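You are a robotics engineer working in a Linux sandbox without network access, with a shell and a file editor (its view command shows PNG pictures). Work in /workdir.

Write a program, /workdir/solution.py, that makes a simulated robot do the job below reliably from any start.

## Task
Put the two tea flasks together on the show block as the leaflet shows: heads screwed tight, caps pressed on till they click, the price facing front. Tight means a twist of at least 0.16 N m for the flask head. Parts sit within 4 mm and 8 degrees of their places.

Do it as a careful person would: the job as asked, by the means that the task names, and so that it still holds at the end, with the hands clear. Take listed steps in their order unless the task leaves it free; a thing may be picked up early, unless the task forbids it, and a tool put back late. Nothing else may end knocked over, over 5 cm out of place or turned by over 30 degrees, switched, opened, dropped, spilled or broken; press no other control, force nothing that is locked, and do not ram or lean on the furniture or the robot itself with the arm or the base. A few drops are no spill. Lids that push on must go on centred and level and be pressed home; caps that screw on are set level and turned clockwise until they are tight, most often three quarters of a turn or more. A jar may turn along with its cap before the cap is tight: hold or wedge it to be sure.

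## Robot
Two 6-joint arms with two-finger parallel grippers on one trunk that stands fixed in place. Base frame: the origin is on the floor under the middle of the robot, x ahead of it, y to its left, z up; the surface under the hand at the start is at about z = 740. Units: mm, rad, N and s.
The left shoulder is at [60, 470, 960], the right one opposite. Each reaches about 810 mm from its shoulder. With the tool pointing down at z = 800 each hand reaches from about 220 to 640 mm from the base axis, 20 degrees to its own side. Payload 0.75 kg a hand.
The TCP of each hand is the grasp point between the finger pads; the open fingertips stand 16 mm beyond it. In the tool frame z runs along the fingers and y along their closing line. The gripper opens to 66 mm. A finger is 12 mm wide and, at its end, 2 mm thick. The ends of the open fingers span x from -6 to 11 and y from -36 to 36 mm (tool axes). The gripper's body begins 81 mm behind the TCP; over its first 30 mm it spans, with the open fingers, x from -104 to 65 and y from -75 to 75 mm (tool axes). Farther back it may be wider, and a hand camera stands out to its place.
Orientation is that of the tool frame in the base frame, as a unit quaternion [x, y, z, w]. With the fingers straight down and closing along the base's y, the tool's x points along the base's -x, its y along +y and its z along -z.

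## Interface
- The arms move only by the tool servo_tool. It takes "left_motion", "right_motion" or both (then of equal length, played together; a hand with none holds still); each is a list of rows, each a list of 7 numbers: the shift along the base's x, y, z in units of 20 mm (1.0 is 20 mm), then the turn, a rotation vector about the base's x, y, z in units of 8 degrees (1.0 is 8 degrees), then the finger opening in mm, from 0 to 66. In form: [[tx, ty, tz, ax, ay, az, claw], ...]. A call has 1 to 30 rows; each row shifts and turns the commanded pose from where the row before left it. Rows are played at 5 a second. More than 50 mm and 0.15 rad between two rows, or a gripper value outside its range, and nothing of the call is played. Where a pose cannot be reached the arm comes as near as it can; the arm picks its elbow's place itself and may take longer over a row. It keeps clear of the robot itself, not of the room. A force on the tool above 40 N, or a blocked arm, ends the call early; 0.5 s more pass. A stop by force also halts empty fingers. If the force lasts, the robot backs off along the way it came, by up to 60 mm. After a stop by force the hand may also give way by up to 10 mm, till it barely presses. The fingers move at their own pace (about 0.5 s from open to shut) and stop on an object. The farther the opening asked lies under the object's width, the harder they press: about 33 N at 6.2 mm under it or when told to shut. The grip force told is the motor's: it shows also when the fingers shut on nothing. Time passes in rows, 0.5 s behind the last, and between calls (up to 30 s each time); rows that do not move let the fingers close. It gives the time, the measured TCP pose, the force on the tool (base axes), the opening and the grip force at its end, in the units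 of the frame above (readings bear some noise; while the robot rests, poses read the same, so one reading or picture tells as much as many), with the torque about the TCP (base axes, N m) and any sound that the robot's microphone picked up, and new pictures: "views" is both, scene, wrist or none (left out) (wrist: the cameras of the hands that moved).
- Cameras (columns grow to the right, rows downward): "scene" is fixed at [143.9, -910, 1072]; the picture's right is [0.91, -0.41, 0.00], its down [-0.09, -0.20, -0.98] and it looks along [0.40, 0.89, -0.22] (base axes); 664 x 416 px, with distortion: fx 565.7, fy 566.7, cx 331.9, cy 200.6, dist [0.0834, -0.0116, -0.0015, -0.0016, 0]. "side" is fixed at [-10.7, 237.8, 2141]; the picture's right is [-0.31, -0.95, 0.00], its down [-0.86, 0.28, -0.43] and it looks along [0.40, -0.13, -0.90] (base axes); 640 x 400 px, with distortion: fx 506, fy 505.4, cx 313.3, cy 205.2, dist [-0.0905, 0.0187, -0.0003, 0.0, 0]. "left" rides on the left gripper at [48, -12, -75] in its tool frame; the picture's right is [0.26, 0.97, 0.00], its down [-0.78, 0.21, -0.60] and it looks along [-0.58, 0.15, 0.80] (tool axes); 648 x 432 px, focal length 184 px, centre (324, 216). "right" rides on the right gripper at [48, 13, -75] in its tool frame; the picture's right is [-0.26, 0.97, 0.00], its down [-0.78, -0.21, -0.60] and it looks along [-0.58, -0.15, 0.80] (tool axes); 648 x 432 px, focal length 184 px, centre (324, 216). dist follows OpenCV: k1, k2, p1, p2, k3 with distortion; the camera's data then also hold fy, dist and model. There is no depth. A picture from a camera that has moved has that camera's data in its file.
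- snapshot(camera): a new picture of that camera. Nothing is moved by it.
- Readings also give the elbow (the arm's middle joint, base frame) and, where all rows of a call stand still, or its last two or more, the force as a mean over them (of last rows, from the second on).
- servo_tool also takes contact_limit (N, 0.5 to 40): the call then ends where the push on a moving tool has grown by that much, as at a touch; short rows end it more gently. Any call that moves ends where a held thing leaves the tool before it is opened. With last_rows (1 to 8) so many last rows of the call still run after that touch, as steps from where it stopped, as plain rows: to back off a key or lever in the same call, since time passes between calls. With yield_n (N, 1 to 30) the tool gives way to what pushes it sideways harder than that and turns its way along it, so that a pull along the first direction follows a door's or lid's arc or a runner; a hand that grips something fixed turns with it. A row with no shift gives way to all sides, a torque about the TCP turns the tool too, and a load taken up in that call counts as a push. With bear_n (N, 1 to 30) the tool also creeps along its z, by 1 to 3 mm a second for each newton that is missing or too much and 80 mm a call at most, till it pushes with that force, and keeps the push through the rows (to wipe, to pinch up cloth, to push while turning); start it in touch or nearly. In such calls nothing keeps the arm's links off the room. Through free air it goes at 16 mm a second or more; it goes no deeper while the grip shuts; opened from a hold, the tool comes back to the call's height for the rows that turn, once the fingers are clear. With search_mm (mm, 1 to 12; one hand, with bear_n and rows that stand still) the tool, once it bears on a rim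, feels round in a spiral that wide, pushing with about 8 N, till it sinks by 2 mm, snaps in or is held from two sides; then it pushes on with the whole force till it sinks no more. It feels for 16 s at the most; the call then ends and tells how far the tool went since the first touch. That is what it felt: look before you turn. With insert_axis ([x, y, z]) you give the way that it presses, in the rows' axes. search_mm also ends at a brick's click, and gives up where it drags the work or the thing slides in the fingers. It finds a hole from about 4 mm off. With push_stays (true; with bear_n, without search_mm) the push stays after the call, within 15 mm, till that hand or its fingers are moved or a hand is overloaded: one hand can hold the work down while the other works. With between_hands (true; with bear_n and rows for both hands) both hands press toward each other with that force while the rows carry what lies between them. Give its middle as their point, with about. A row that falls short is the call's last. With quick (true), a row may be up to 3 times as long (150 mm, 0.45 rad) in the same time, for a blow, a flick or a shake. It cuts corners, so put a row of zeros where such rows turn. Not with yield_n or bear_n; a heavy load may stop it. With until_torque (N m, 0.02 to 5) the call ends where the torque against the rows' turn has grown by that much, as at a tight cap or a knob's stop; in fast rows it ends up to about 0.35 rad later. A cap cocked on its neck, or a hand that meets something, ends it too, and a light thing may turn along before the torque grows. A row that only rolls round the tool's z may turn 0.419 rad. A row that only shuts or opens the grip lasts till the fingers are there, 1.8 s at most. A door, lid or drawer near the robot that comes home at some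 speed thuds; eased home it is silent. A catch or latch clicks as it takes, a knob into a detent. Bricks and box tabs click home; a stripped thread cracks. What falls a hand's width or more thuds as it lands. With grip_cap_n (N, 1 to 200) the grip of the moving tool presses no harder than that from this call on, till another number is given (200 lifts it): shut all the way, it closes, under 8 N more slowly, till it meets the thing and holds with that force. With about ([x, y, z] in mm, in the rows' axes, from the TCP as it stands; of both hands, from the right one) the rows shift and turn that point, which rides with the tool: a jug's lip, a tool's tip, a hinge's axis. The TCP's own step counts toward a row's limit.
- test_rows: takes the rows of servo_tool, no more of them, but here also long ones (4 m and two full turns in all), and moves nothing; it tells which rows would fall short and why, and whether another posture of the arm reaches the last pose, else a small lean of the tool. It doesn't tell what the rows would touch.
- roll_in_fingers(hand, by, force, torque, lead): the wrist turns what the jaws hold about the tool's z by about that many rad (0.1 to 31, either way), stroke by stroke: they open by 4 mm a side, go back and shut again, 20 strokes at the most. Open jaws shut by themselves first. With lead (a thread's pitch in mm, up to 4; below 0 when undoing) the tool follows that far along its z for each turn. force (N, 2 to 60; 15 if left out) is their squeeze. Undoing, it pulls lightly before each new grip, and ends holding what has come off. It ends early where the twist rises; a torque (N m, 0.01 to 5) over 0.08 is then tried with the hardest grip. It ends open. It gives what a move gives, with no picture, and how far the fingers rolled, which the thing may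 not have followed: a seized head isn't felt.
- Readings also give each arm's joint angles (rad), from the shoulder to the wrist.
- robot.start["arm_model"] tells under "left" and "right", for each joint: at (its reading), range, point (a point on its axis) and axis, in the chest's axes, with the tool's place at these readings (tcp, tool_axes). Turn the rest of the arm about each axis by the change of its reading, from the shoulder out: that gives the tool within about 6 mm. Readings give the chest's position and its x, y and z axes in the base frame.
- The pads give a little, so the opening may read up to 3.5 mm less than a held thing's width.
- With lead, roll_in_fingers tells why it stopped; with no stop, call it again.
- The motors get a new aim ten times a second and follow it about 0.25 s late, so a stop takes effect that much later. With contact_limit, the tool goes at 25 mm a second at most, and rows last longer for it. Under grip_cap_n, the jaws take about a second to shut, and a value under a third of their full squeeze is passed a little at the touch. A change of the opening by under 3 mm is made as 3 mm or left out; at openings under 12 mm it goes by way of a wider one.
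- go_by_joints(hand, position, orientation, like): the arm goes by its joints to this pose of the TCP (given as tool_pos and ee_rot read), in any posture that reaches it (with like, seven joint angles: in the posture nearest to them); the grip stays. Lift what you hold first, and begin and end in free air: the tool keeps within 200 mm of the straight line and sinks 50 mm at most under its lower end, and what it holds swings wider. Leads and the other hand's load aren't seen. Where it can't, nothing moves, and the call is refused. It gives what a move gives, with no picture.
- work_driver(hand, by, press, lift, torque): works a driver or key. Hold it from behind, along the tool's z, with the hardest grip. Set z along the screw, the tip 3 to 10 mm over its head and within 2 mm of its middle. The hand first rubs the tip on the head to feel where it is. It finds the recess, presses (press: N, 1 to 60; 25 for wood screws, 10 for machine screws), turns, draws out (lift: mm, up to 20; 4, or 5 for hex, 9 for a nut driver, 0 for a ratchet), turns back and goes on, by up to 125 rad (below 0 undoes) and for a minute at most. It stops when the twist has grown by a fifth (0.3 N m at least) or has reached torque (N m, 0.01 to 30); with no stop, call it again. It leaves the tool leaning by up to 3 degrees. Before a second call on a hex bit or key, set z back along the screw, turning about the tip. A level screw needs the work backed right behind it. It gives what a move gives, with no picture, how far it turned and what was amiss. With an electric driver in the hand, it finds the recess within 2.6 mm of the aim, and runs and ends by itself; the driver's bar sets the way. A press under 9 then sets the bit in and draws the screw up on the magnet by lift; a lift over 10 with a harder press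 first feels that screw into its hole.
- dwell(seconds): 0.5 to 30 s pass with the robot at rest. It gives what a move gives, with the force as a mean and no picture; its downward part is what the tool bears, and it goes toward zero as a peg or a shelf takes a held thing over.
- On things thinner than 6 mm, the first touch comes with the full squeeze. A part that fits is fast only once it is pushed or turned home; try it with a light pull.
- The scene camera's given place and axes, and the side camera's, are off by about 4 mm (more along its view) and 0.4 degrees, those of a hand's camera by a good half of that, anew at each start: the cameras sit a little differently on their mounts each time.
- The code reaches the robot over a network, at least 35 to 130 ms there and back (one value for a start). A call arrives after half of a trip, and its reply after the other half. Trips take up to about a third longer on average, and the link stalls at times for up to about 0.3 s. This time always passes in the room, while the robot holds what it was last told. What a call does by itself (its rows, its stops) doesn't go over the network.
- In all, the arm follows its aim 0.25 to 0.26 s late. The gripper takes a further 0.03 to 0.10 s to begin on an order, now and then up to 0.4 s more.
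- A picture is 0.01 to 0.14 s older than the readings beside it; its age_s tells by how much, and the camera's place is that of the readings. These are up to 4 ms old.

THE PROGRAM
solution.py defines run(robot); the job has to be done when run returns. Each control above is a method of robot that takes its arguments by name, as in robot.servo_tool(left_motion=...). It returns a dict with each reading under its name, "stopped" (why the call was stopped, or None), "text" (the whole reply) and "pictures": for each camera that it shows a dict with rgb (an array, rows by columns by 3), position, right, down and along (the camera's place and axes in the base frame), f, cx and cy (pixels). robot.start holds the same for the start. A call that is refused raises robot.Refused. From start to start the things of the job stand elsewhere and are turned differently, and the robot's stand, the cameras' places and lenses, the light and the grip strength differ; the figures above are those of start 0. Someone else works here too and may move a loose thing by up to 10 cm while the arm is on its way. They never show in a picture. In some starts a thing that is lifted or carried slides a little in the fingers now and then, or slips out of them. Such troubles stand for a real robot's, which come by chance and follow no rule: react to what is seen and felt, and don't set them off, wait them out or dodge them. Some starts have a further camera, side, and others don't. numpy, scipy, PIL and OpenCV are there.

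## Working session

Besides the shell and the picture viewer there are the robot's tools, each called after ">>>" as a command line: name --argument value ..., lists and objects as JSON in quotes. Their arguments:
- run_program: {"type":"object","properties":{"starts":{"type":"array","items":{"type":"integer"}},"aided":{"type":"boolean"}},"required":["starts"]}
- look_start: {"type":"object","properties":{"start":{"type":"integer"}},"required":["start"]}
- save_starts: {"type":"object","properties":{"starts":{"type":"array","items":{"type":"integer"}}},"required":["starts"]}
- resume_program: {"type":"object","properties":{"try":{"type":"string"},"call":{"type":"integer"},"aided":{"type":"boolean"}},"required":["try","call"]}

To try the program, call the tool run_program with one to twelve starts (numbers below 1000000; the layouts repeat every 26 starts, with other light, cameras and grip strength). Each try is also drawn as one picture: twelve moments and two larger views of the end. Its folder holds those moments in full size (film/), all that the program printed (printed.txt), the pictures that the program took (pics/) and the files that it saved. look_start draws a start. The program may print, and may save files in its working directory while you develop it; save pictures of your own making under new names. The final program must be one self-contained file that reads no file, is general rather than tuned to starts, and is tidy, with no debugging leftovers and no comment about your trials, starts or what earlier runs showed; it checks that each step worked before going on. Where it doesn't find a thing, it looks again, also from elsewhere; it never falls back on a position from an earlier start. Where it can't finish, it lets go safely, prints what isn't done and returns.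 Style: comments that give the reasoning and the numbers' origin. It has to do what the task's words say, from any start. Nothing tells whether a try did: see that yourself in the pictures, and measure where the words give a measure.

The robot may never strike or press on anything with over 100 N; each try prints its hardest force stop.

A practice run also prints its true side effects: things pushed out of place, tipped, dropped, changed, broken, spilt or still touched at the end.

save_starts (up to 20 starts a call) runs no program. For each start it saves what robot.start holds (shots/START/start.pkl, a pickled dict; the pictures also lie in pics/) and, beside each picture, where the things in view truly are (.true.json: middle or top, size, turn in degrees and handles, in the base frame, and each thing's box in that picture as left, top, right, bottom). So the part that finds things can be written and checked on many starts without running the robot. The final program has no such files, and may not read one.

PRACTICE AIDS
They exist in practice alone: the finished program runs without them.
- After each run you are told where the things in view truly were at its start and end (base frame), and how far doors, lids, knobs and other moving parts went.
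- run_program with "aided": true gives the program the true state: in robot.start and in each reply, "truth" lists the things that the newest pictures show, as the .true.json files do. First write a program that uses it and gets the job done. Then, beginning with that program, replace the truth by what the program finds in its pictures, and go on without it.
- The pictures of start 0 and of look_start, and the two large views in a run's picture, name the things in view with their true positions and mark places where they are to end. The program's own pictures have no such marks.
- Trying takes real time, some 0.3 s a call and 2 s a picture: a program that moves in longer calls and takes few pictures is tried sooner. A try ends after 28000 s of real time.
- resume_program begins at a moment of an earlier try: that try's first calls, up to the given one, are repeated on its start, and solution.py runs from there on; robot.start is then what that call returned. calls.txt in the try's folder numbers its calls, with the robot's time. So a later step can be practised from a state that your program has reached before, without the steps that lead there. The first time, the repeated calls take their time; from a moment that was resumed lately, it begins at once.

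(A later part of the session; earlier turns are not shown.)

```bash
cd /workdir && ls -la . src tmp | head -100 && wc -l src/*.py && cat src/a_geom.py src/b_vision.py
```

```text
.:
total 36
drwxr-xr-x  8 agent agent 4096 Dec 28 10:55 .
drwxr-xr-x 22 root  root  4096 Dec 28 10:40 ..
drwxr-xr-x  2 agent agent 4096 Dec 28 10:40 pics
drwxr-xr-x 48 agent agent 4096 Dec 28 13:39 runs
drwxr-xr-x 28 agent agent 4096 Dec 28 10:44 shots
-rw-r--r--  1 agent agent  537 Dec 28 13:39 solution.py
drwxr-xr-x  2 agent agent 4096 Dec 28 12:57 src
drwxr-xr-x  3 agent agent 4096 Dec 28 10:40 start0
drwxr-xr-x  3 agent agent 4096 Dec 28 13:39 tmp

src:
total 104
drwxr-xr-x 2 agent agent  4096 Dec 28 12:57 .
drwxr-xr-x 8 agent agent  4096 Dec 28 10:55 ..
-rw-r--r-- 1 agent agent  1971 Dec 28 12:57 a_geom.py
-rw-r--r-- 1 agent agent 16172 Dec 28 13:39 b_vision.py
-rw-r--r-- 1 agent agent  5819 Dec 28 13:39 c_kit.py
-rw-r--r-- 1 agent agent 17738 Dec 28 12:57 d_arm.py
-rw-r--r-- 1 agent agent  8136 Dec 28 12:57 e_find.py
-rw-r--r-- 1 agent agent 10204 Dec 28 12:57 f_room.py
-rw-r--r-- 1 agent agent  9722 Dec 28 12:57 g_hands.py
-rw-r--r-- 1 agent agent 15943 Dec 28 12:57 h_job.py

tmp:
total 5228
drwxr-xr-x 3 agent agent    4096 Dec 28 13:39 .
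drwxr-xr-x 8 agent agent    4096 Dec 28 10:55 ..
drwxr-xr-x 2 agent agent    4096 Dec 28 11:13 __pycache__
-rw-r--r-- 1 agent agent    8157 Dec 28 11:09 b4.pkl
-rw-r--r-- 1 agent agent    8664 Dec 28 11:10 b5.pkl
-rw-r--r-- 1 agent agent    8654 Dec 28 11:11 b6.pkl
-rw-r--r-- 1 agent agent    2424 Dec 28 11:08 bundle.py
-rw-r--r-- 1 agent agent     598 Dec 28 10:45 cam.py
-rw-r--r-- 1 agent agent    2117 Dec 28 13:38 dev.py
-rw-r--r-- 1 agent agent    5508 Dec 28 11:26 e_old.py
-rw-r--r-- 1 agent agent     566 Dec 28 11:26 fm.py
-rw-r--r-- 1 agent agent    6611 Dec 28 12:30 g_old.py
-rw-r--r-- 1 agent agent    7570 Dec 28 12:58 harness.py
-rw-r--r-- 1 agent agent    1398 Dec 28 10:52 kin.py
-rw-r--r-- 1 agent agent    2084 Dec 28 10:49 lib0.py
-rw-r--r-- 1 agent agent     729 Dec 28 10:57 lines.pkl
-rw-r--r-- 1 agent agent 1837232 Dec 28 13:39 m.png
-rw-r--r-- 1 agent agent 1443489 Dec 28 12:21 m2.png
-rw-r--r-- 1 agent agent  550692 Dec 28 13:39 mb.png
-rw-r--r-- 1 agent agent     733 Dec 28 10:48 mont.py
-rw-r--r-- 1 agent agent  609279 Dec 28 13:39 mr.png
-rw-r--r-- 1 agent agent  677291 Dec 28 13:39 ms.png
-rw-r--r-- 1 agent agent    1259 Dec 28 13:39 o1.txt
-rw-r--r-- 1 agent agent     901 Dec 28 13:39 o2.txt
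-rw-r--r-- 1 agent agent    1818 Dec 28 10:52 ov.py
-rw-r--r-- 1 agent agent    1462 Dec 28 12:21 sv.py
-rw-r--r-- 1 agent agent    1364 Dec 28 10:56 t1.py
-rw-r--r-- 1 agent agent     806 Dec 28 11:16 t10.py
-rw-r--r-- 1 agent agent    1347 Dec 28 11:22 t11.py
-rw-r--r-- 1 agent agent     973 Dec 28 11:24 t12.py
-rw-r--r-- 1 agent agent    1741 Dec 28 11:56 t13.py
-rw-r--r-- 1 agent agent    1127 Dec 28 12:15 t14.py
-rw-r--r-- 1 agent agent    1199 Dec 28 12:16 t15.py
-rw-r--r-- 1 agent agent    2211 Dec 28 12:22 t16.py
-rw-r--r-- 1 agent agent     254 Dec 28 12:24 t17.py
-rw-r--r-- 1 agent agent     458 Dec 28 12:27 t18.py
-rw-r--r-- 1 agent agent     468 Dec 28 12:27 t19.py
-rw-r--r-- 1 agent agent    1988 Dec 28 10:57 t2.py
-rw-r--r-- 1 agent agent    1582 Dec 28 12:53 t20.py
-rw-r--r-- 1 agent agent     487 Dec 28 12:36 t21.py
-rw-r--r-- 1 agent agent     341 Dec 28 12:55 t22.py
-rw-r--r-- 1 agent agent    1851 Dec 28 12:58 t23.py
-rw-r--r-- 1 agent agent     480 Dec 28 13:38 t24.py
-rw-r--r-- 1 agent agent    2316 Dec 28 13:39 t25.py
-rw-r--r-- 1 agent agent    2457 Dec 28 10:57 t3.py
-rw-r--r-- 1 agent agent    3130 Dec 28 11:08 t4.py
-rw-r--r-- 1 agent agent    3740 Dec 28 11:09 t5.py
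-rw-r--r-- 1 agent agent    3404 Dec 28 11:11 t6.py
-rw-r--r-- 1 agent agent    1787 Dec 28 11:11 t7.py
-rw-r--r-- 1 agent agent    1599 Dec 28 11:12 t8.py
-rw-r--r-- 1 agent agent    2210 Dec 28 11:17 t9.py
-rw-r--r-- 1 agent agent     390 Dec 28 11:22 v1.py
   88 src/a_geom.py
  296 src/b_vision.py
   92 src/c_kit.py
  331 src/d_arm.py
  152 src/e_find.py
  191 src/f_room.py
  199 src/g_hands.py
  319 src/h_job.py
 1668 total
import functools
import itertools

import cv2
import numpy as np
from scipy.spatial import ConvexHull
from scipy.spatial.transform import Rotation

# ----------------------------------------------------------------------------
# Poses are 4 x 4 matrices, lengths are mm.
# ----------------------------------------------------------------------------
EX, EY, EZ = np.eye(3)
DEG = np.pi / 180


def unit(v):
    v = np.asarray(v, float)
    return v / np.maximum(np.linalg.norm(v, axis=-1, keepdims=True), 1e-9)


def rot(vector):
    return Rotation.from_rotvec(vector).as_matrix()


def rotvec(matrix):
    return Rotation.from_matrix(matrix[:3, :3]).as_rotvec()


def pose(t=(0, 0, 0), R=np.eye(3)):
    T = np.eye(4)
    T[:3, :3], T[:3, 3] = R, t
    return T


def inv(T):
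    return pose(-T[:3, :3].T @ T[:3, 3], T[:3, :3].T)


def apply(T, points):
    return np.asarray(points, float) @ T[:3, :3].T + T[:3, 3]


def shifted(T, by):
    return pose(T[:3, 3] + by, T[:3, :3])


def turned(T, vector, about):
    R = rot(vector)
    return pose(R @ (T[:3, 3] - about) + about, R @ T[:3, :3])


def angle_between(a, b):
    return np.arccos(np.clip(unit(a) @ unit(b), -1, 1))


def wrap(angle):
    return (angle + np.pi) % (2 * np.pi) - np.pi


def heading(vector):
    return np.arctan2(vector[1], vector[0])


def twist(T, origin):
    """The shift and the turn that lead from the pose origin to the pose T."""
    return np.r_[T[:3, 3] - origin[:3, 3], rotvec(T[:3, :3] @ origin[:3, :3].T)]


def moved(T, by):
    return pose(T[:3, 3] + by[:3], rot(by[3:]) @ T[:3, :3])


def spin(angle):
    return pose(R=rot(angle * EZ))


def spun_like(T, model):
    """The pose T, turned about its own z to be as like the model as it can."""
    M = T[:3, :3].T @ model[:3, :3]
    return T @ spin(np.arctan2(M[1, 0] - M[0, 1], M[0, 0] + M[1, 1]))


def levelled(T, z):
    return spun_like(pose(np.r_[T[:2, 3], z]), T)


def lean(T):
    return angle_between(T[:3, 2], EZ)


# ----------------------------------------------------------------------------
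# Shapes: what hides what, and which edges a camera should see.
# ----------------------------------------------------------------------------
class Shape:
    """Tubes (round the own z), convex solids and thin rods, with the edges worth matching.

    step is the direction in log-RGB in which the colour changes from the shape to
    whatever lies behind its outline; None where that can go either way.
    """

    def __init__(self, tubes=(), solids=(), rods=(), circles=(), lines=(), flanks=None, step=None):
        self.tubes = list(tubes)                # (inner radius, outer radius, low z, high z)
        self.rods = [(np.asarray(a, float), np.asarray(b, float), radius) for a, b, radius in rods]
        self.solids = [np.asarray(s, float) for s in solids] + [prism(*rod) for rod in self.rods]
        self.planes = [np.unique(ConvexHull(s).equations.round(5), axis=0) for s in self.solids]
        self.circles = list(circles)            # (radius, z)
        self.lines = [np.asarray(line, float) for line in lines]
        self.flanks = [t[1:] for t in self.tubes] if flanks is None else list(flanks)
        self.step = np.zeros(3) if step is None else unit(step)
        corners = [box((-r, r), (-r, r), (low, high)) for _, r, low, high in self.tubes] + self.solids + self.lines
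        self.bounds = np.array([np.vstack(corners).min(0), np.vstack(corners).max(0)])

    def edges(self, eye, spacing):
        """Points and tangents of the edges; the flanks of tubes and rods depend on the eye."""
        points, tangents, lines = [], [], list(self.lines)
        for radius, z in self.circles:
            points.append(circle(radius, z, max(24, int(2 * np.pi * radius / spacing))))
            tangents.append(np.cross(EZ, points[-1]) / radius)
        for radius, low, high in self.flanks:
            if np.hypot(*eye[:2]) > 1.05 * radius:
                for a in heading(eye) + np.array([-1, 1]) * np.arccos(radius / np.hypot(*eye[:2])):
                    x, y = radius * np.cos(a), radius * np.sin(a)
                    lines.append(np.array([[x, y, low], [x, y, high]]))
        for a, b, radius in self.rods:
            lines += [np.array([a, b]) + side * radius * unit(np.cross(b - a, eye - a)) for side in (1, -1)]
        for a, b in lines:
            n = max(2, int(np.linalg.norm(b - a) / spacing))
            points.append(a + (b - a) * ((np.arange(n) + 0.5) / n)[:, None])
            tangents.append(np.tile(unit(b - a), (n, 1)))
        return (np.vstack(points), np.vstack(tangents)) if points else (np.zeros((0, 3)),) * 2

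    def hides(self, points, eye, slack=0.2):
        """Whether the way from each point to the eye runs through the shape, shrunk by slack."""
        way = eye - points
        hidden = np.zeros(len(points), bool)
        with np.errstate(divide='ignore', invalid='ignore'):
            a = (way[:, :2] ** 2).sum(1)
            mid = -(points[:, :2] * way[:, :2]).sum(1) / a
            nearest = (points[:, :2] ** 2).sum(1) - a * mid ** 2
            for inner, outer, low, high in self.tubes:
                t0, t1 = (low + slack - points[:, 2]) / way[:, 2], (high - slack - points[:, 2]) / way[:, 2]
                half = np.sqrt(((outer - slack) ** 2 - nearest) / a)
                enter = np.maximum(np.maximum(np.minimum(t0, t1), mid - half), 0)
                leave = np.minimum(np.minimum(np.maximum(t0, t1), mid + half), 1)
                bore = np.sqrt(((inner + slack) ** 2 - nearest) / a) if inner else np.nan
                hidden |= (enter < leave) & ~((enter > mid - bore) & (leave < mid + bore))
            for planes in self.planes:
                height, rate = points @ planes[:, :3].T + planes[:, 3] + slack, way @ planes[:, :3].T
                t = -height / np.where(rate == 0, 1e-12, rate)
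                hidden |= np.where(rate < 0, t, 0).max(1).clip(0) < np.where(rate >= 0, t, 1).min(1).clip(None, 1)
        return hidden

    def distance(self, points):
        """How far the points are from the shape; negative inside."""
        r, z = np.hypot(points[:, 0], points[:, 1]), points[:, 2]
        nearest = np.full(len(points), np.inf)
        for inner, outer, low, high in self.tubes:
            dr, dz = np.maximum(r - outer, inner - r) if inner else r - outer, np.maximum(low - z, z - high)
            nearest = np.minimum(nearest, np.hypot(dr.clip(0), dz.clip(0)) + np.maximum(dr, dz).clip(None, 0))
        for planes in self.planes:
            nearest = np.minimum(nearest, (points @ planes[:, :3].T + planes[:, 3]).max(1))
        return nearest

    def skin(self, spacing):
        """Points spread over the outside of the shape."""
        points = []
        for _, outer, low, high in self.tubes:
            for z in np.linspace(low, high, 2 + int((high - low) / spacing)):
                points.append(circle(outer, z, 4 + int(2 * np.pi * outer / spacing)))
        for corners in self.solids:
            for a, b, c in corners[ConvexHull(corners).simplices]:
                n = 1 + int(2 * max(np.linalg.norm([a - b, b - c, c - a], axis=1)) / spacing)
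                points.append([(i * a + j * b + (n - i - j) * c) / n for i in range(n + 1) for j in range(n + 1 - i)])
        points = np.vstack(self.solids + points)
        first = np.unique(np.round(points / spacing), axis=0, return_index=True)[1]
        return points[np.union1d(first, np.arange(sum(len(s) for s in self.solids)))]


def circle(radius, z, n):
    a = np.linspace(0, 2 * np.pi, n, endpoint=False)
    return np.c_[radius * np.cos(a), radius * np.sin(a), z + 0 * a]


def prism(a, b, radius):
    rim = Rotation.align_vectors([b - a], [EZ])[0].apply(circle(radius, 0, 8))
    return np.vstack([a + rim, b + rim])


def box(x, y, z):
    return np.array(list(itertools.product(x, y, z)), float)


def loop(corners):
    corners = list(corners)
    return list(zip(corners, corners[1:] + corners[:1]))


def outline(x, y, z):
    return loop([(x[0], y[0], z), (x[1], y[0], z), (x[1], y[1], z), (x[0], y[1], z)])


class Body:
    def __init__(self, shape, T):
        self.shape, self.T = shape, T

    def hides(self, points, eye, slack=0.2):
        local = np.linalg.inv(self.T)
        points, eye = apply(local, points), apply(local, eye)
        # Only lines of sight that pass the shape's bounding ball need the full test.
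        middle, radius = self.shape.bounds.mean(0), np.linalg.norm(np.ptp(self.shape.bounds, axis=0)) / 2
        hidden = np.linalg.norm(np.cross(unit(points - eye), middle - eye), axis=1) < radius + abs(slack)
        if hidden.any():
            hidden[hidden] = self.shape.hides(points[hidden], eye, slack)
        return hidden

    def distance(self, points, cap):
        """Distances of the points from the body, worked out only where they are under cap."""
        local = apply(inv(self.T), points)
        near = ((local > self.shape.bounds[0] - cap) & (local < self.shape.bounds[1] + cap)).all(1)
        result = np.full(len(points), float(cap))
        result[near] = self.shape.distance(local[near]).clip(None, cap)
        return result


class Picture:
    """One camera picture; T is the camera's pose (right, down, along) as far as it is known."""

    def __init__(self, data):
        self.rgb = cv2.GaussianBlur(np.asarray(data['rgb'], np.float32), (0, 0), 0.6)
        # In logarithms a shadow shifts all three colours alike and exposure drops out.
        self.log = np.log(self.rgb + 12)
        axes = Rotation.from_matrix(np.array([data['right'], data['down'], data['along']]).T)
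        self.T = pose(data['position'], axes.as_matrix())
        self.f = np.array([data['f'], data.get('fy', data['f'])])
        self.centre = np.array([data['cx'], data['cy']]) - 0.5      # counted from the first pixel's middle
        self.dist = data.get('dist')
        self.size = np.array(self.rgb.shape[1::-1])
        self.screens, self.other_arm = [], []   # the robot's bodies in the way; the first ride with this camera

    @property
    def eye(self):
        return self.T[:3, 3]

    def project(self, points):
        p = apply(inv(self.T), points)
        xy = p[..., :2] / np.maximum(p[..., 2:], 1e-3)
        if self.dist is not None:
            k1, k2, p1, p2, k3 = self.dist
            xy = xy.clip(-1.2, 1.2)             # the lens polynomial folds back far outside the picture
            x, y = xy[..., 0], xy[..., 1]
            r2 = x * x + y * y
            gain = 1 + r2 * (k1 + r2 * (k2 + r2 * k3))
            xy = np.stack([x * gain + 2 * p1 * x * y + p2 * (r2 + 2 * x * x),
                           y * gain + 2 * p2 * x * y + p1 * (r2 + 2 * y * y)], -1)
        return xy * self.f + self.centre

    def shows(self, uv, margin=3):
        return ((uv > margin) & (uv < self.size - 1 - margin)).all(-1)

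    def sees(self, points, things=(), slack=-0.5):
        """Whether the points are in the picture, and behind neither the robot nor the things."""
        seen = self.shows(self.project(points))
        for body in self.screens:
            seen[seen] = ~body.hides(apply(inv(self.T), points[seen]), np.zeros(3), min(slack, -1.0))
        for body in [*things, *self.other_arm]:
            seen[seen] = ~body.hides(points[seen], self.eye, slack)
        return seen

    def at(self, image, uv):
        flat = np.asarray(uv, np.float32).reshape(-1, 2)
        pad = np.zeros((1000 - len(flat) % 1000, 2), np.float32)    # remap wants a 2-D map of modest size
        grid = np.vstack([flat, pad]).reshape(-1, 1000, 2)
        out = cv2.remap(image, grid, None, cv2.INTER_LINEAR, borderMode=cv2.BORDER_REPLICATE)
        return out.reshape(-1, *image.shape[2:])[:len(flat)].reshape(*np.shape(uv)[:-1], *image.shape[2:])


class Edges:
    """The edges of some bodies that a picture should show, and the colour steps found across them."""

    def __init__(self, picture, bodies, others, reach, outlines_only=False, gap_px=3.0):
        self.picture, eye = picture, picture.eye
        points, tangents, steps, owners = [], [], [], []
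        for k, body in enumerate(bodies):
            local = apply(np.linalg.inv(body.T), eye)
            p, t = body.shape.edges(local, max(1.0, gap_px * np.linalg.norm(local) / picture.f[0]))
            # An edge with the shape on just one side of it is part of the outline.
            side, far = 0.8 * unit(np.cross(t, p - local)), local + 3 * (p - local)
            inside = (body.shape.hides(far + 3 * side, local, 0).astype(int)
                      - body.shape.hides(far - 3 * side, local, 0))
            if not (body.shape.tubes or body.shape.solids):
                inside[:] = 1                   # bare lines are listed with the inside on their left
            keep = (inside != 0) if outlines_only else np.ones(len(p), bool)
            points.append(apply(body.T, p[keep]))
            tangents.append(t[keep] @ body.T[:3, :3].T)
            steps.append(inside[keep, None] * body.shape.step * np.linalg.det(body.T))
            owners.append(np.full(keep.sum(), k))
        points, tangents, steps, owners = (np.concatenate(a) for a in (points, tangents, steps, owners))
        seen = picture.sees(points, others)
        for body in bodies:
            seen[seen] = ~body.hides(points[seen], eye)
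        self.points, self.steps, self.owners = points[seen], steps[seen], owners[seen]
        self.uv = picture.project(self.points)
        along = unit(picture.project(self.points + 0.1 * tangents[seen]) - self.uv)
        self.normals = np.c_[-along[:, 1], along[:, 0]]
        self.search(along, reach)

    def search(self, along, reach):
        """Up to six colour steps within reach of each point, to a fraction of a pixel."""
        picture = self.picture
        s = np.arange(-reach - 2, reach + 2.1, 0.5 if reach < 8 else 1.0)
        k = int(round(1 / (s[1] - s[0])))
        uv = self.uv[:, None] + s[:, None] * self.normals[:, None]
        profile = sum(picture.at(picture.rgb, uv + d * along[:, None]) for d in (-1.2, 0, 1.2)) / 3
        # Differences of the plain values put an edge where it is; dividing by the brightness
        # a little farther off on both sides weighs it the same in light and in shade.
        level = cv2.blur(profile, (6 * k + 1, 1))[:, k:-k] + 12 if len(uv) else profile[:, k:-k]
        change = (profile[:, 2 * k:] - profile[:, :-2 * k]) / level
        signed = self.steps.any(1)[:, None]
        strength = np.where(signed, (change * self.steps[:, None]).sum(2), np.linalg.norm(change, axis=2))
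        before, here, after = strength[:, :-2], strength[:, 1:-1], strength[:, 2:]
        peak = (here > before) & (here >= after) & (here > 0.02) & picture.shows(uv[:, k + 1:-k - 1], 1)
        place = s[k + 1:-k - 1] + (after - before) / np.maximum(2 * here - before - after, 1e-6) / (2 * k)
        best = np.argsort(-np.where(peak, here, 0), axis=1)[:, :6]
        self.offsets = np.take_along_axis(place, best, 1)
        found = np.take_along_axis(np.where(peak, here, 0), best, 1)
        self.weights = found ** 2 / (found ** 2 + 0.1 ** 2)     # grain stays under 0.05, true edges pass 0.1

    def shift(self, move):
        return ((self.picture.project(apply(move, self.points)) - self.uv) * self.normals).sum(1)

    def pull(self, shift, sigma):
        """How sure each point is to have its edge nearby, and how far off that lies (pixels)."""
        miss = self.offsets - shift[:, None]
        vote = self.weights * np.exp(-0.5 * (miss / sigma) ** 2)
        total = vote.sum(1)
        return total / (total + 0.15), (vote * miss).sum(1) / np.maximum(total, 1e-9)

    def support(self, shift=0.0, sigma=1.0):
        miss = self.offsets - np.reshape(shift, (-1, 1))
        return (self.weights * np.exp(-0.5 * (miss / sigma) ** 2)).max(1, initial=0)


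def freedom(shift=(0, 0, 0), turn=(0, 0, 0), axes=np.eye(3)):
    """One column (shift, turn) for each way that a thing may be off, scaled to one sigma (mm, degrees)."""
    B = np.zeros((6, 6))
    B[:3, :3], B[3:, 3:] = axes * np.broadcast_to(shift, 3), axes * np.broadcast_to(turn, 3) * DEG
    return B[:, B.any(0)]


class Fit:
    """The rigid move that lays the bodies' edges on those in the pictures.

    stages are (search reach in pixels, outlines only). Each stage shares every point out
    among the steps found near it, with a window that narrows from round to round.
    """

    def __init__(self, pictures, bodies, others, about, free, stages=((6, False), (3, False)), start=None):
        def move(a):
            twist = free @ a
            return shifted(turned(np.eye(4), twist[3:], about), twist[:3])

        a = np.zeros(free.shape[1]) if start is None else np.array(start, float)
        for reach, outlines_only in stages:
            placed = [Body(b.shape, move(a) @ b.T) for b in bodies]
            self.edges = [Edges(p, placed, others, reach, outlines_only) for p in pictures]
            back = inv(move(a))
            shifts = [e.shift(np.eye(4)) for e in self.edges]
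            slopes = [np.stack([e.shift(move(a + 0.01 * d) @ back) / 0.01 for d in np.eye(len(a))], 1)
                      for e in self.edges]
            for sigma in np.geomspace(reach / 2, max(0.6, reach / 10), 8):
                info, gradient = np.eye(len(a)), -a
                for e, shift, J in zip(self.edges, shifts, slopes):
                    sure, miss = e.pull(shift, sigma)
                    # Neighbouring points err together, so each counts as if twice as noisy.
                    w = sure / (2 * sigma) ** 2
                    info, gradient = info + (J.T * w) @ J, gradient + J.T @ (w * miss)
                a = a + np.linalg.solve(info, gradient)
                shifts = [e.shift(move(a) @ back) for e in self.edges]
        self.move, self.a, self.doubt = move(a), a, np.linalg.inv(info)
        self.covariance = free @ self.doubt @ free.T
        self.supports = [e.support(shift) for e, shift in zip(self.edges, shifts)]
        self.count = sum(len(s) for s in self.supports)
        self.total = sum(s.sum() for s in self.supports)
        self.support = self.total / max(self.count, 1)
```

```bash
cd /workdir && cat src/c_kit.py src/d_arm.py
```

```text
# ----------------------------------------------------------------------------
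# The kit. All sizes were measured in close-up pictures. Places are given in the
# kit's own frame: on the floor under the middle of the show block, x away from
# the robot, y to its left. Where that frame lies is found anew in every run.
# ----------------------------------------------------------------------------
TABLE_TOP, BOARD_TOP, BLOCK_TOP = 740.0, 748.0, 758.3
BOARD_X, BOARD_Y = (-192.3, 146.2), (-429.3, 429.3)
BLOCK_X, BLOCK_Y = (-62.3, 62.3), (-115.0, 115.0)
SEATS = {1: (15.6, 60.1, BLOCK_TOP), -1: (15.6, -60.1, BLOCK_TOP)}      # by side: 1 is left, -1 is right
SLOT = (-46.0, 0.0, BLOCK_TOP)
STANDS = {1: (-102.5, 175.0, BOARD_TOP), -1: (-102.5, -175.0, BOARD_TOP)}
HOLDER = (-147.5, 0.0, BOARD_TOP)

# The board is blue and all around it is wood, which gives its outline a known colour step.
BOARD = Body(Shape(solids=[box(BOARD_X, BOARD_Y, (-1, 0))], lines=outline(BOARD_X, BOARD_Y, 0), step=(1, 0, -1)),
             pose((0, 0, BOARD_TOP)))
BLOCK = Body(Shape(solids=[box(BLOCK_X, BLOCK_Y, (BOARD_TOP, BLOCK_TOP))], step=(-1, 0, 1),
                   lines=outline(BLOCK_X, BLOCK_Y, BOARD_TOP) + outline(BLOCK_X, BLOCK_Y, BLOCK_TOP)), pose())
SEAT = Shape(tubes=[(32.1, 36.5, 0, 8.5)], circles=[(r, z) for r in (32.1, 36.5) for z in (0.1, 8.5)])
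SLOT_WALLS = Shape(solids=[box((2.3 * s, 5.5 * s), (-34, 34), (0, 13)) for s in (1, -1)]
                   + [box((-5.5, 5.5), (31 * s, 34 * s), (0, 13)) for s in (1, -1)],
                   lines=outline((-5.5, 5.5), (-34, 34), 13) + outline((-2.3, 2.3), (-31, 31), 13))
SHOW_BLOCK = [BLOCK, Body(SLOT_WALLS, pose(SLOT))] + [Body(SEAT, pose(place)) for place in SEATS.values()]

TABLE = Body(Shape(solids=[box((-900, 900), (-1200, 1200), (600, TABLE_TOP)),
                           box(BOARD_X, BOARD_Y, (TABLE_TOP, BOARD_TOP - 1))]), pose())
# The leaflet on its easel, grown by the 20 mm by which its place varies.
LEAFLET = Body(Shape(solids=[[(x, y, z) for x, z in ((135, 740), (135, 752), (285, 1012), (330, 1012), (400, 740))
                              for y in (-232, 232)]]), pose())
FITTINGS = [Body(Shape(solids=[box((-5, 5), (-21, 21), (0, 9))]), pose(HOLDER))]
FITTINGS += [Body(Shape(tubes=[(0, 25, 0, 7.5), (0, 17, 0, 13)]), pose(place)) for place in STANDS.values()]


class Kind:
    """A sort of part. Its frame is at the middle of its underside, z up when it stands as it should."""

    def __init__(self, name, shape, width, grip_height, grip_force, round_=True):
        self.name, self.shape, self.round = name, shape, round_
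        self.width, self.grip_height, self.grip_force = width, grip_height, grip_force
        self.height = shape.bounds[1, 2]
        self.skin = shape.skin(8)
        points = np.random.default_rng(0).uniform(*shape.bounds, (4000, 3))
        self.inside = points[shape.distance(points) < 0][:150]


BOOT = Kind('boot', Shape(tubes=[(27.6, 29.4, 1.5, 25.7), (0, 28, 0, 3)], flanks=[(29.4, 1.5, 25.7)],
                          circles=[(29.4, 25.7), (27.6, 25.7), (29, 0.5)]), 58.8, 21, 12)
FLASK = Kind('flask', Shape(tubes=[(0, 25.6, 0, 110), (0, 23.5, 110, 113), (17.9, 19.3, 113, 129.6)],
                            flanks=[(25.6, 0, 110), (19.3, 114, 129.6)],
                            circles=[(25.6, 0.1), (17.9, 129.6), (19.3, 129.6)]), 51.2, 70, 25)
LOOP = Kind('loop', Shape(rods=[((27, 8.3 * s, 3.1), (41, 8.9 * s, 3.1), 2.4) for s in (1, -1)]
                          + [((46.7, -4, 3.1), (46.7, 4, 3.1), 2.4)]), 22, 4, 0, round_=False)
RING = Kind('carry ring', Shape(tubes=[(21.2, 27.3, 0, 6)], rods=LOOP.shape.rods,
                                circles=[(27.3, 6), (21.2, 6), (27.3, 0.1)]), 54.6, 4, 12, round_=False)
STRAINER = Kind('strainer', Shape(tubes=[(0, 16.2, 4, 42), (0, 12.5, 0, 4), (15.1, 20.1, 42, 50)],
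                                  flanks=[(16.2, 5, 42), (20.1, 42, 50)],
                                  circles=[(20.1, 50), (15.1, 50), (20.1, 42), (14.9, 1.3)]), 40.2, 47, 12)
HEAD = Kind('head', Shape(tubes=[(0, 25.85, 0, 23.5), (6.4, 10.7, 23.5, 36.6)],
                          circles=[(25.85, 0.1), (25.85, 23.5), (10.7, 36.6), (6.4, 36.6)]), 51.7, 14, 30)
CAP = Kind('cap', Shape(tubes=[(0, 17.05, 0, 14.3), (0, 14.2, 14.3, 18)], flanks=[(17.05, 0, 14.3)],
                        circles=[(17.05, 0.1), (17.05, 14.3), (14.2, 18)]), 34.1, 11, 20)
SIGN_X, SIGN_Y = (-1.6, 1.6), (-28.8, 28.8)
SIGN = Kind('price sign', Shape(solids=[box(SIGN_X, SIGN_Y, (0, 47))],
                                lines=outline(SIGN_X, SIGN_Y, 47) + outline(SIGN_X, SIGN_Y, 0.1)
                                + [((x, y, 0), (x, y, 47)) for x in SIGN_X for y in SIGN_Y]),
            57.6, 36, 6, round_=False)


# In the leaflet's order: what each part goes on (None: the block), how high over that one's
# underside it ends, and how far it sinks from where it can first touch.
STACK = {BOOT: (None, 1.7, 6.8), FLASK: (BOOT, 4.0, 21.7), RING: (FLASK, 112.0, 17.6), STRAINER: (FLASK, 87.6, 42.0),
         HEAD: (FLASK, 124.0, 13.6), CAP: (HEAD, 26.3, 10.3), SIGN: (None, 1.7, 11.3)}
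HEAD_DOWN, CAP_DOWN = 119.5, 24.5       # the same heights once screwed tight and clicked on


class Part(Body):
    def __init__(self, kind, side, colour, T=None):
        super().__init__(kind.shape, T)
        self.kind, self.side, self.colour = kind, side, colour
        self.name = {1: 'left ', -1: 'right ', 0: ''}[side] + kind.name
        self.placed = self.finished = False
        self.steps = self.proofs = 0
        self.not_at = []                        # places where a closer look did not bear it out

    def at(self, T):
        return Part(self.kind, self.side, self.colour, T)

    @property
    def middle(self):
        return apply(self.T, self.kind.height / 2 * EZ)


# ----------------------------------------------------------------------------
# The arm. Link lengths and ranges are those of robot.start["arm_model"]. Its
# third joint is locked; the other six are counted so that both arms are alike.
# ----------------------------------------------------------------------------
SHOULDER = np.array([60.0, 470.0, 960.0])
UPPER_ARM, FOREARM, HAND = np.array([59.55, 0.0, 300.0]), 300.0, 199.7
JOINTS = [0, 1, 3, 4, 5, 6]
JOINT_SIGNS = {1: np.array([-1, 1, 1, -1, 1, -1]), -1: np.ones(6)}
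JOINT_RANGE = np.array([(-3.05, 3.05), (-1.81, 1.22), (0.04, 3.10), (-3.05, 3.05), (-1.83, 2.19), (-3.05, 3.05)])
WRIST_REACH = 591.0                 # from the shoulder; rows fall short from about 597 mm on
STIFFNESS = np.array([140, 235, 360, 42, 97, 40])      # N m / rad, from the force read against the joints' lag
LAG_LEARNING = np.array([0.3, 0.7, 0.7, 0, 0.5, 0])    # the share of a miss that is put down to the lag
DOWN = np.diag([-1.0, 1.0, -1.0])   # the tool with its fingers straight down
OPEN = 66.0
PAD = np.array([4.0, 0.0, 8.0])     # the middle of the pads' last 16 mm, in the tool frame


def chain(q):
    """The tool's pose in the shoulder's frame, and each joint's axis and a point on it."""
    R, axes, frames = np.eye(3), [], []
    for angle, (i, j, k) in zip(q, [(0, 1, 2), (2, 0, 1), (2, 0, 1), (0, 1, 2), (2, 0, 1), (0, 1, 2)]):
        step = np.eye(3)
        step[i, i] = step[j, j] = np.cos(angle)
        step[j, i], step[i, j] = np.sin(angle), -np.sin(angle)
        axes.append(R[:, k])
        R = R @ step
        frames.append(R)
    elbow = frames[1] @ UPPER_ARM
    wrist = elbow + FOREARM * frames[2][:, 2]
    return pose(wrist + HAND * R[:, 2], R), np.array(axes), np.array([0 * elbow, 0 * elbow, elbow] + [wrist] * 3)


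def jacobian(q, point=(0, 0, 0)):
    T, axes, origins = chain(q)
    return np.vstack([np.cross(axes, apply(T, point) - origins).T, axes.T])


def postures(T):
    """The two elbow-up postures that give this tool pose; none where it is too far or too near."""
    wrist, upper = T[:3, 3] - HAND * T[:3, 2], np.linalg.norm(UPPER_ARM)
    reach, crank = np.linalg.norm(wrist), np.arctan2(UPPER_ARM[0], UPPER_ARM[2])
    if not 150 < reach < WRIST_REACH:
        return []
    bend = np.arccos((reach ** 2 - upper ** 2 - FOREARM ** 2) / (2 * upper * FOREARM))
    lean = (np.arctan2(np.hypot(*wrist[:2]), wrist[2])
            - np.arctan2(FOREARM * np.sin(bend), upper + FOREARM * np.cos(bend)))
    first = [heading(wrist), lean - crank, bend + crank]
    M = chain(first + [0, 0, 0])[0][:3, :3].T @ T[:3, :3]
    roll, pitch, spin = heading(M[:, 2]), np.arccos(M[2, 2].clip(-1, 1)), np.arctan2(M[2, 1], -M[2, 0])
    return [np.r_[first, roll, pitch, spin], np.r_[first, wrap(roll + np.pi), -pitch, wrap(spin + np.pi)]]


def usual_lag(q, way):
    """How far each joint's command leads it (rad) while it moves the given way: friction and sag, as measured."""
    T, axes, _ = chain(q)
    lever, hanging = np.sin(q[1] + 0.2), axes @ np.cross(T[:3, 2], -EZ)
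    lag = way * np.array([2.4, 0, 7.5, 1.7, 4.4, 2.0]) - np.array([0, 0, 4, 17 * hanging[3], 11 * hanging[4], 0])
    lag[1] = 3 - 13.5 * lever if way[1] > 0 else -30 - 29 * lever
    return lag / 1000


def finger(gap, side, corners):
    return (np.array(corners, float) + [0, (gap - OPEN) / 2, 0]) * [1, side, 1]


def gripper(gap):
    """The gripper as an obstacle. Sizes are the robot's data sheet's, shared out as the pictures show."""
    blade = [(x, y, z) for xs, ys, z in (((0, 10), (33, 36), 16), ((-27, 32), (39, 55), -50),
                                         ((-22, 26), (39, 75), -81)) for x in xs for y in ys]
    return Shape(solids=[finger(gap, 1, blade), finger(gap, -1, blade)])


PALM = Shape(solids=[box((-32, 32), (-75, 75), (-111, -81)), box((-104, -25), (-26, 26), (-140, -81)),
                     box((30, 68), (-28, 28), (-100, -68)), box((-38, 38), (-42, 42), (-225, -111))])
PALM_SKIN = PALM.skin(20)
LINK = Shape(tubes=[(0, 42, 0, 300)])


def finger_screen(gap):
    """What the fingers hide from their own camera."""
    blade = [(9.6, 33, 17), (0.5, 33, 17), (-25, 39.5, -48), (-17, 40, -85), (24, 41, -85), (30, 41, -50),
             (20, 39, -36), (9.6, 36, 17), (0.5, 36, 17), (-17, 62, -85), (24, 62, -85), (30, 62, -50),
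             (20, 56, -30), (-19, 62, -55)]
    return Shape(solids=[finger(gap, 1, blade), finger(gap, -1, blade), box((-30, 22), (-75, 75), (-110, -74))])


def finger_edges(gap):
    """The dark fingers' outlines in the tool frame, which tell how the camera sits on the hand."""
    lines = [((-0.2, 33.0, 15.1), (-22.9, 39.3, -46.5)), ((8.6, 33.1, 16), (1.2, 33.1, 16)),
             ((18.2, 55.5, -29.5), (9.3, 34.9, 16.1)), ((-17.3, 40.5, -58), (-17.5, 40.6, -66))]
    shape = Shape(lines=[finger(gap, 1, line) for line in lines], step=(1, 1, 1))
    return [Body(shape, np.diag([1.0, side, 1, 1])) for side in (1, -1)]


class Trouble(Exception):
    """A step went otherwise than planned; the job looks again and decides anew."""


class Stopped(Trouble):
    """A move was cut short."""


class Arm:
    """One arm, seen in the kit's frame.

    The readings are degrees off the truth, but a few constants explain that to half a millimetre:
    the joints' zeros, the shoulder's place and the camera's seat. A Kalman filter learns them from
    every picture that shows the board or the block.
    """

    # One sigma (rad, mm) of: six joint zeros; shift and turn of the shoulder and of the camera's seat;
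    # and the shift and turn of the tool that all this leaves unexplained at any one place.
    DOUBT = np.r_[np.array([1.5, 1, 1, 4.5, 1, 2.5]) * DEG, 10, 10, 4, np.array([0.5, 0.5, 1]) * DEG,
                  1.6, 1.6, 3, np.full(3, 0.3 * DEG), np.full(3, 0.5), np.full(3, 0.15 * DEG)]

    def __init__(self, robot, side, kit):
        self.robot, self.side, self.name = robot, side, 'left' if side > 0 else 'right'
        self.shoulder = SHOULDER * [1, side, 1]
        self.stand = inv(kit) @ pose(self.shoulder)
        self.seat = pose((47.7, -12.7 * side, -75.45),
                         Rotation.from_euler('ZYX', [90 - 14.85 * side, 0, -36.65], degrees=True).as_matrix())
        self.x, self.P = np.zeros(24), np.diag(self.DOUBT ** 2)
        self.way, self.extra_lag = np.ones(6), {1: np.zeros(6), -1: np.zeros(6)}
        self.opening, self.heard = OPEN, ''
        self.held = self.in_hand = self.board = None
        self.read(robot.start)
        self.commanded(self.q)

    # -- where things are ------------------------------------------------------

    def read(self, reply):
        self.reply, self.gap = reply, reply[self.name + '_finger_gap']
        self.heard += reply.get('heard', '')
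        q = np.array(reply[self.name + '_joint angles'])[JOINTS] * JOINT_SIGNS[self.side]
        # Angles are told to 1 mrad only, the tool's place to 0.1 mm: let that sharpen them.
        J, miss = jacobian(q)[:3], reply[self.name + '_tool_pos'] - self.shoulder - chain(q)[0][:3, 3]
        self.q = q + J.T @ np.linalg.solve(J @ J.T + 300 ** 2 * np.eye(3), miss)

    def base(self, x=None):
        return moved(self.stand, (self.x if x is None else x)[6:12])

    def tool(self, q=None, x=None):
        x = self.x if x is None else x
        return moved(self.base(x) @ chain((self.q if q is None else q) + x[:6])[0], x[18:])

    def mount(self, x=None):
        return self.seat @ moved(np.eye(4), (self.x if x is None else x)[12:18])

    def solve(self, T, near=None):
        """The readings at which the tool truly has the pose T: all of them, or the one nearest to a posture."""
        found = [q - self.x[:6] for q in postures(inv(self.base()) @ moved(T, -self.x[18:]))]
        found = [q for q in found if (q > JOINT_RANGE[:, 0] + 0.08).all() and (q < JOINT_RANGE[:, 1] - 0.08).all()]
        return found if near is None else min(found, key=lambda q: np.abs(q - near).sum(), default=None)

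    def bodies(self):
        """The arm as an obstacle to sight and to the other arm."""
        joints = apply(self.base(), chain(self.q + self.x[:6])[2][1:4])
        links = [Body(LINK, pose(a, Rotation.align_vectors([b - a], [EZ])[0].as_matrix()))
                 for a, b in zip(joints, joints[1:])]
        return links + [Body(PALM, self.tool()), Body(gripper(self.gap), self.tool())]

    # -- calibration -----------------------------------------------------------

    def learn(self, picture, camera, bodies, others, stages, starts=(0,)):
        """Update the constants from a picture of known bodies; camera(x) is its pose as they predict it."""
        picture.T = camera(self.x)
        H = np.stack([twist(camera(self.x + 1e-3 * d), picture.T) for d in np.diag(self.DOUBT)], 1) / (1e-3 * self.DOUBT)
        # Sorted so that the first freedom is the one that moves the picture most, a turn counting at 200 mm.
        scale = np.repeat([1.0, 200.0], 3)
        spread, axes = np.linalg.eigh(H @ self.P @ H.T * np.outer(scale, scale))
        free = (axes * np.sqrt(spread))[:, ::-1] / scale[:, None]
        # The bodies moving one way is the camera moving the other.
        fit = max((Fit([picture], bodies, others, picture.eye, -free, stages, start * np.eye(6)[0])
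                   for start in starts), key=lambda f: f.total - f.a @ f.a)
        if fit.support > 0.4 and fit.a @ fit.a < 40:
            gain = self.P @ H.T @ np.linalg.inv(free).T
            step = gain @ fit.a
            self.x = self.x + step
            self.P = self.P - gain @ (np.eye(6) - fit.doubt) @ gain.T
            # Some doubt returns: for the curvature over a long step, and so that the filter never goes deaf.
            self.P += np.diag((0.01 * self.DOUBT) ** 2 + (0.02 * self.DOUBT * np.abs(step / self.DOUBT).max()) ** 2)
            picture.T = camera(self.x)
        return fit

    def locate(self, picture, landmarks, others, rough=False):
        """Place a picture from the hand's camera in the kit's frame by the landmarks in it."""
        self.x[18:], self.P[18:], self.P[:, 18:] = 0, 0, 0
        self.P[18:, 18:] = np.diag(self.DOUBT[18:] ** 2)
        sight = (picture, lambda x: self.tool(picture.q, x) @ self.mount(x), landmarks, others)
        if rough:
            self.learn(*sight, ((50, True), (25, True), (10, True)), starts=(-2, -1, 0, 1, 2))
        picture.fit = self.learn(*sight, ((6, True), (3, False)))

    def snapshot(self, rough=False):
        reply = self.call('snapshot', camera=self.name)
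        picture = Picture(reply['pictures'][self.name])
        if rough:
            self.learn(picture, self.mount, finger_edges(self.gap), [],
                       ((16, True), (6, True), (3, True)), starts=(-1, 0, 1))
        picture.q, picture.screens = self.q, [Body(finger_screen(self.gap), inv(self.mount()))]
        return picture

    # -- motion ----------------------------------------------------------------

    def call(self, control, **arguments):
        try:
            reply = getattr(self.robot, control)(**arguments)
        except self.robot.Refused as refusal:
            raise Trouble(f'{control} was refused: {refusal}')
        if self.name + '_joint angles' in reply:
            self.read(reply)
        return reply

    def commanded(self, q):
        """Rows count from the commanded pose, which no reading tells, so it is kept track of."""
        self.order, self.command, self.push = q, chain(q)[0], np.zeros(3)

    def jump(self, q):
        """Go by joints through free air; that sets the commanded pose exactly."""
        before, target, like = self.q, chain(q)[0], np.zeros(7)
        like[JOINTS] = q * JOINT_SIGNS[self.side]
        self.call('go_by_joints', hand=self.name, position=(target[:3, 3] + self.shoulder).tolist(),
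                  orientation=Rotation.from_matrix(target[:3, :3]).as_quat().tolist(), like=like.tolist())
        self.commanded(q)
        self.way = np.where(self.q >= before, 1.0, -1.0)

    def play(self, path, push=(0, 0, 0), free=True):
        """Lead the joints through the postures, a row each, while the pads come to push with the given force.

        The joints are springs with friction, so each is commanded ahead by its lag, and by the
        deflection that the push takes. In free air, what they still miss corrects the lags.
        """
        aim, moving, rows = self.q, np.zeros(6, bool), []
        pushes = np.linspace(self.push, push, len(path) + 1)[1:]
        waist = self.order[0] - aim[0]
        for k, (q, self.push) in enumerate(zip(path, pushes)):
            # A joint with next to nothing to do keeps its command, and so stays put in its friction.
            goes = (np.abs(q - aim) > 0.0005) | moving & ((q - aim) * self.way > 0)
            self.way, aim, moving = np.where(goes, np.sign(q - aim), self.way), np.where(goes, q, aim), moving | goes
            lag = usual_lag(aim, self.way) + np.where(self.way > 0, self.extra_lag[1], self.extra_lag[-1])
            if moving[0]:                       # the waist is hardly damped: a sudden lead would make it coast
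                lag[0] = waist = waist + (lag[0] - waist) / min(3, len(path) - k)
            self.order = np.where(moving, aim + lag, self.order)
            load = jacobian(aim + self.x[:6], PAD)[:3].T @ self.push / 1000
            target = chain(self.order + load / STIFFNESS)[0]
            step = twist(target, self.command)
            n = int(max(np.linalg.norm(step[:3]) / 48, np.linalg.norm(step[3:]) / 0.145)) + 1
            rows += [np.r_[step[:3] / 20 / n, step[3:] / (8 * DEG) / n, self.opening].tolist()] * n
            self.command = target
        for k in range(0, len(rows), 30):
            self.servo(rows[k:k + 30])
        if free:
            miss = np.where(moving, aim - self.q, 0).clip(-0.02, 0.02) * LAG_LEARNING
            for way, extra in self.extra_lag.items():
                extra[:] = (extra + miss * np.where(self.way == way, 1, 0.3)).clip(-0.03, 0.03)

    def servo(self, rows, **options):
        reply = self.call('servo_tool', **{self.name + '_motion': rows}, **options)
        cut_short = reply['stopped'] or next((key for key in reply if 'out of reach' in key), None)
        if cut_short:
            self.commanded(self.q)              # after a stop the command is the measured pose
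            raise Stopped(f'the {self.name} arm stopped: {cut_short}')

    def grip(self, opening, force=None):
        """Work the fingers while the arm's command stays as it is; a gentle grip takes a second to shut."""
        self.opening = float(np.clip(opening, 0, OPEN))
        row = [0] * 6 + [self.opening]
        self.servo([row]) if force is None else self.servo([row] * 3, grip_cap_n=force)

    def follow(self, poses, q=None):
        """Postures through the poses, going on from the posture q; None where the arm cannot follow."""
        q, path = self.q if q is None else q, []
        for T in poses:
            before, q = q, self.solve(T, q)
            if q is None or np.abs(q - before).max() > 0.5:
                return None
            path.append(q)
        return path

    def line(self, T, step=8.0, q=None):
        """Postures that lead the pads straight to where the pose T has them, slow at both ends."""
        origin = self.tool(q) @ pose(PAD)
        way = twist(T @ pose(PAD), origin)
        shares = eased(max(np.linalg.norm(way[:3]), 150 * np.linalg.norm(way[3:])) / step)
        return self.follow([moved(origin, share * way) @ pose(-PAD) for share in shares], q)

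    def glide(self, T, step=8.0, **options):
        self.play(self.sure(self.line(T, step)), **options)

    def sure(self, path):
        if path is None:
            raise Trouble(f'the {self.name} arm cannot go that way')
        return path

    def near(self, T, point, within, q=None):
        """Whether the given point of the tool is where the pose T has it; height and tilt matter least."""
        miss = apply(T, point) - apply(self.tool(q), point)
        turn = np.linalg.norm(twist(T, self.tool(q))[3:])
        return np.hypot(*miss[:2]) < within and abs(miss[2]) < 1.5 + within and turn < (0.7 + within) * DEG

    def settle(self, T, point=PAD, within=0.5):
        """Correct the pose. The wrist has little friction, so it takes up small misses alone; the
        big joints stop true only after a run-up, so for a larger miss the hand comes down anew."""
        weights = np.array([1, 1, 0.15, 35, 35, 35])
        for _ in range(7):
            if self.near(T, point, within):
                return
            miss = np.r_[apply(T, point) - apply(self.tool(), point), twist(T, self.tool())[3:]]
            J = np.kron(np.eye(2), self.base()[:3, :3]) @ jacobian(self.q + self.x[:6], point)[:, 3:]
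            J = J * weights[:, None]
            nudge = np.r_[0, 0, 0, np.linalg.solve(J.T @ J + 4 * np.eye(3), J.T @ (miss * weights))]
            if self.near(T, point, 0.8 * within, self.q + nudge):
                self.play([self.q + share * nudge for share in (0.5, 0.9, 1)], free=False)
            else:
                rise = self.sure(self.line(shifted(T, 8 * EZ), 3))
                self.play(rise + self.sure(self.line(T, 3, rise[-1])))


def eased(rows):
    """Shares of a way that takes this many rows at full speed; the slow end keeps the joints from coasting."""
    n = int(np.ceil(1.5 * rows)) + 1
    t = np.arange(1, n + 1) / n
    return t * t * (3 - 2 * t)


def swing(q0, q1, step=40.0):
    """Postures along the straight way in joint space."""
    longest = max(np.linalg.norm(jacobian(q) @ (q1 - q0) * np.repeat([1, 300], 3)) for q in (q0, (q0 + q1) / 2, q1))
    return [q0 + share * (q1 - q0) for share in eased(max(longest, 150 * np.abs(q1 - q0).max()) / step)]
```

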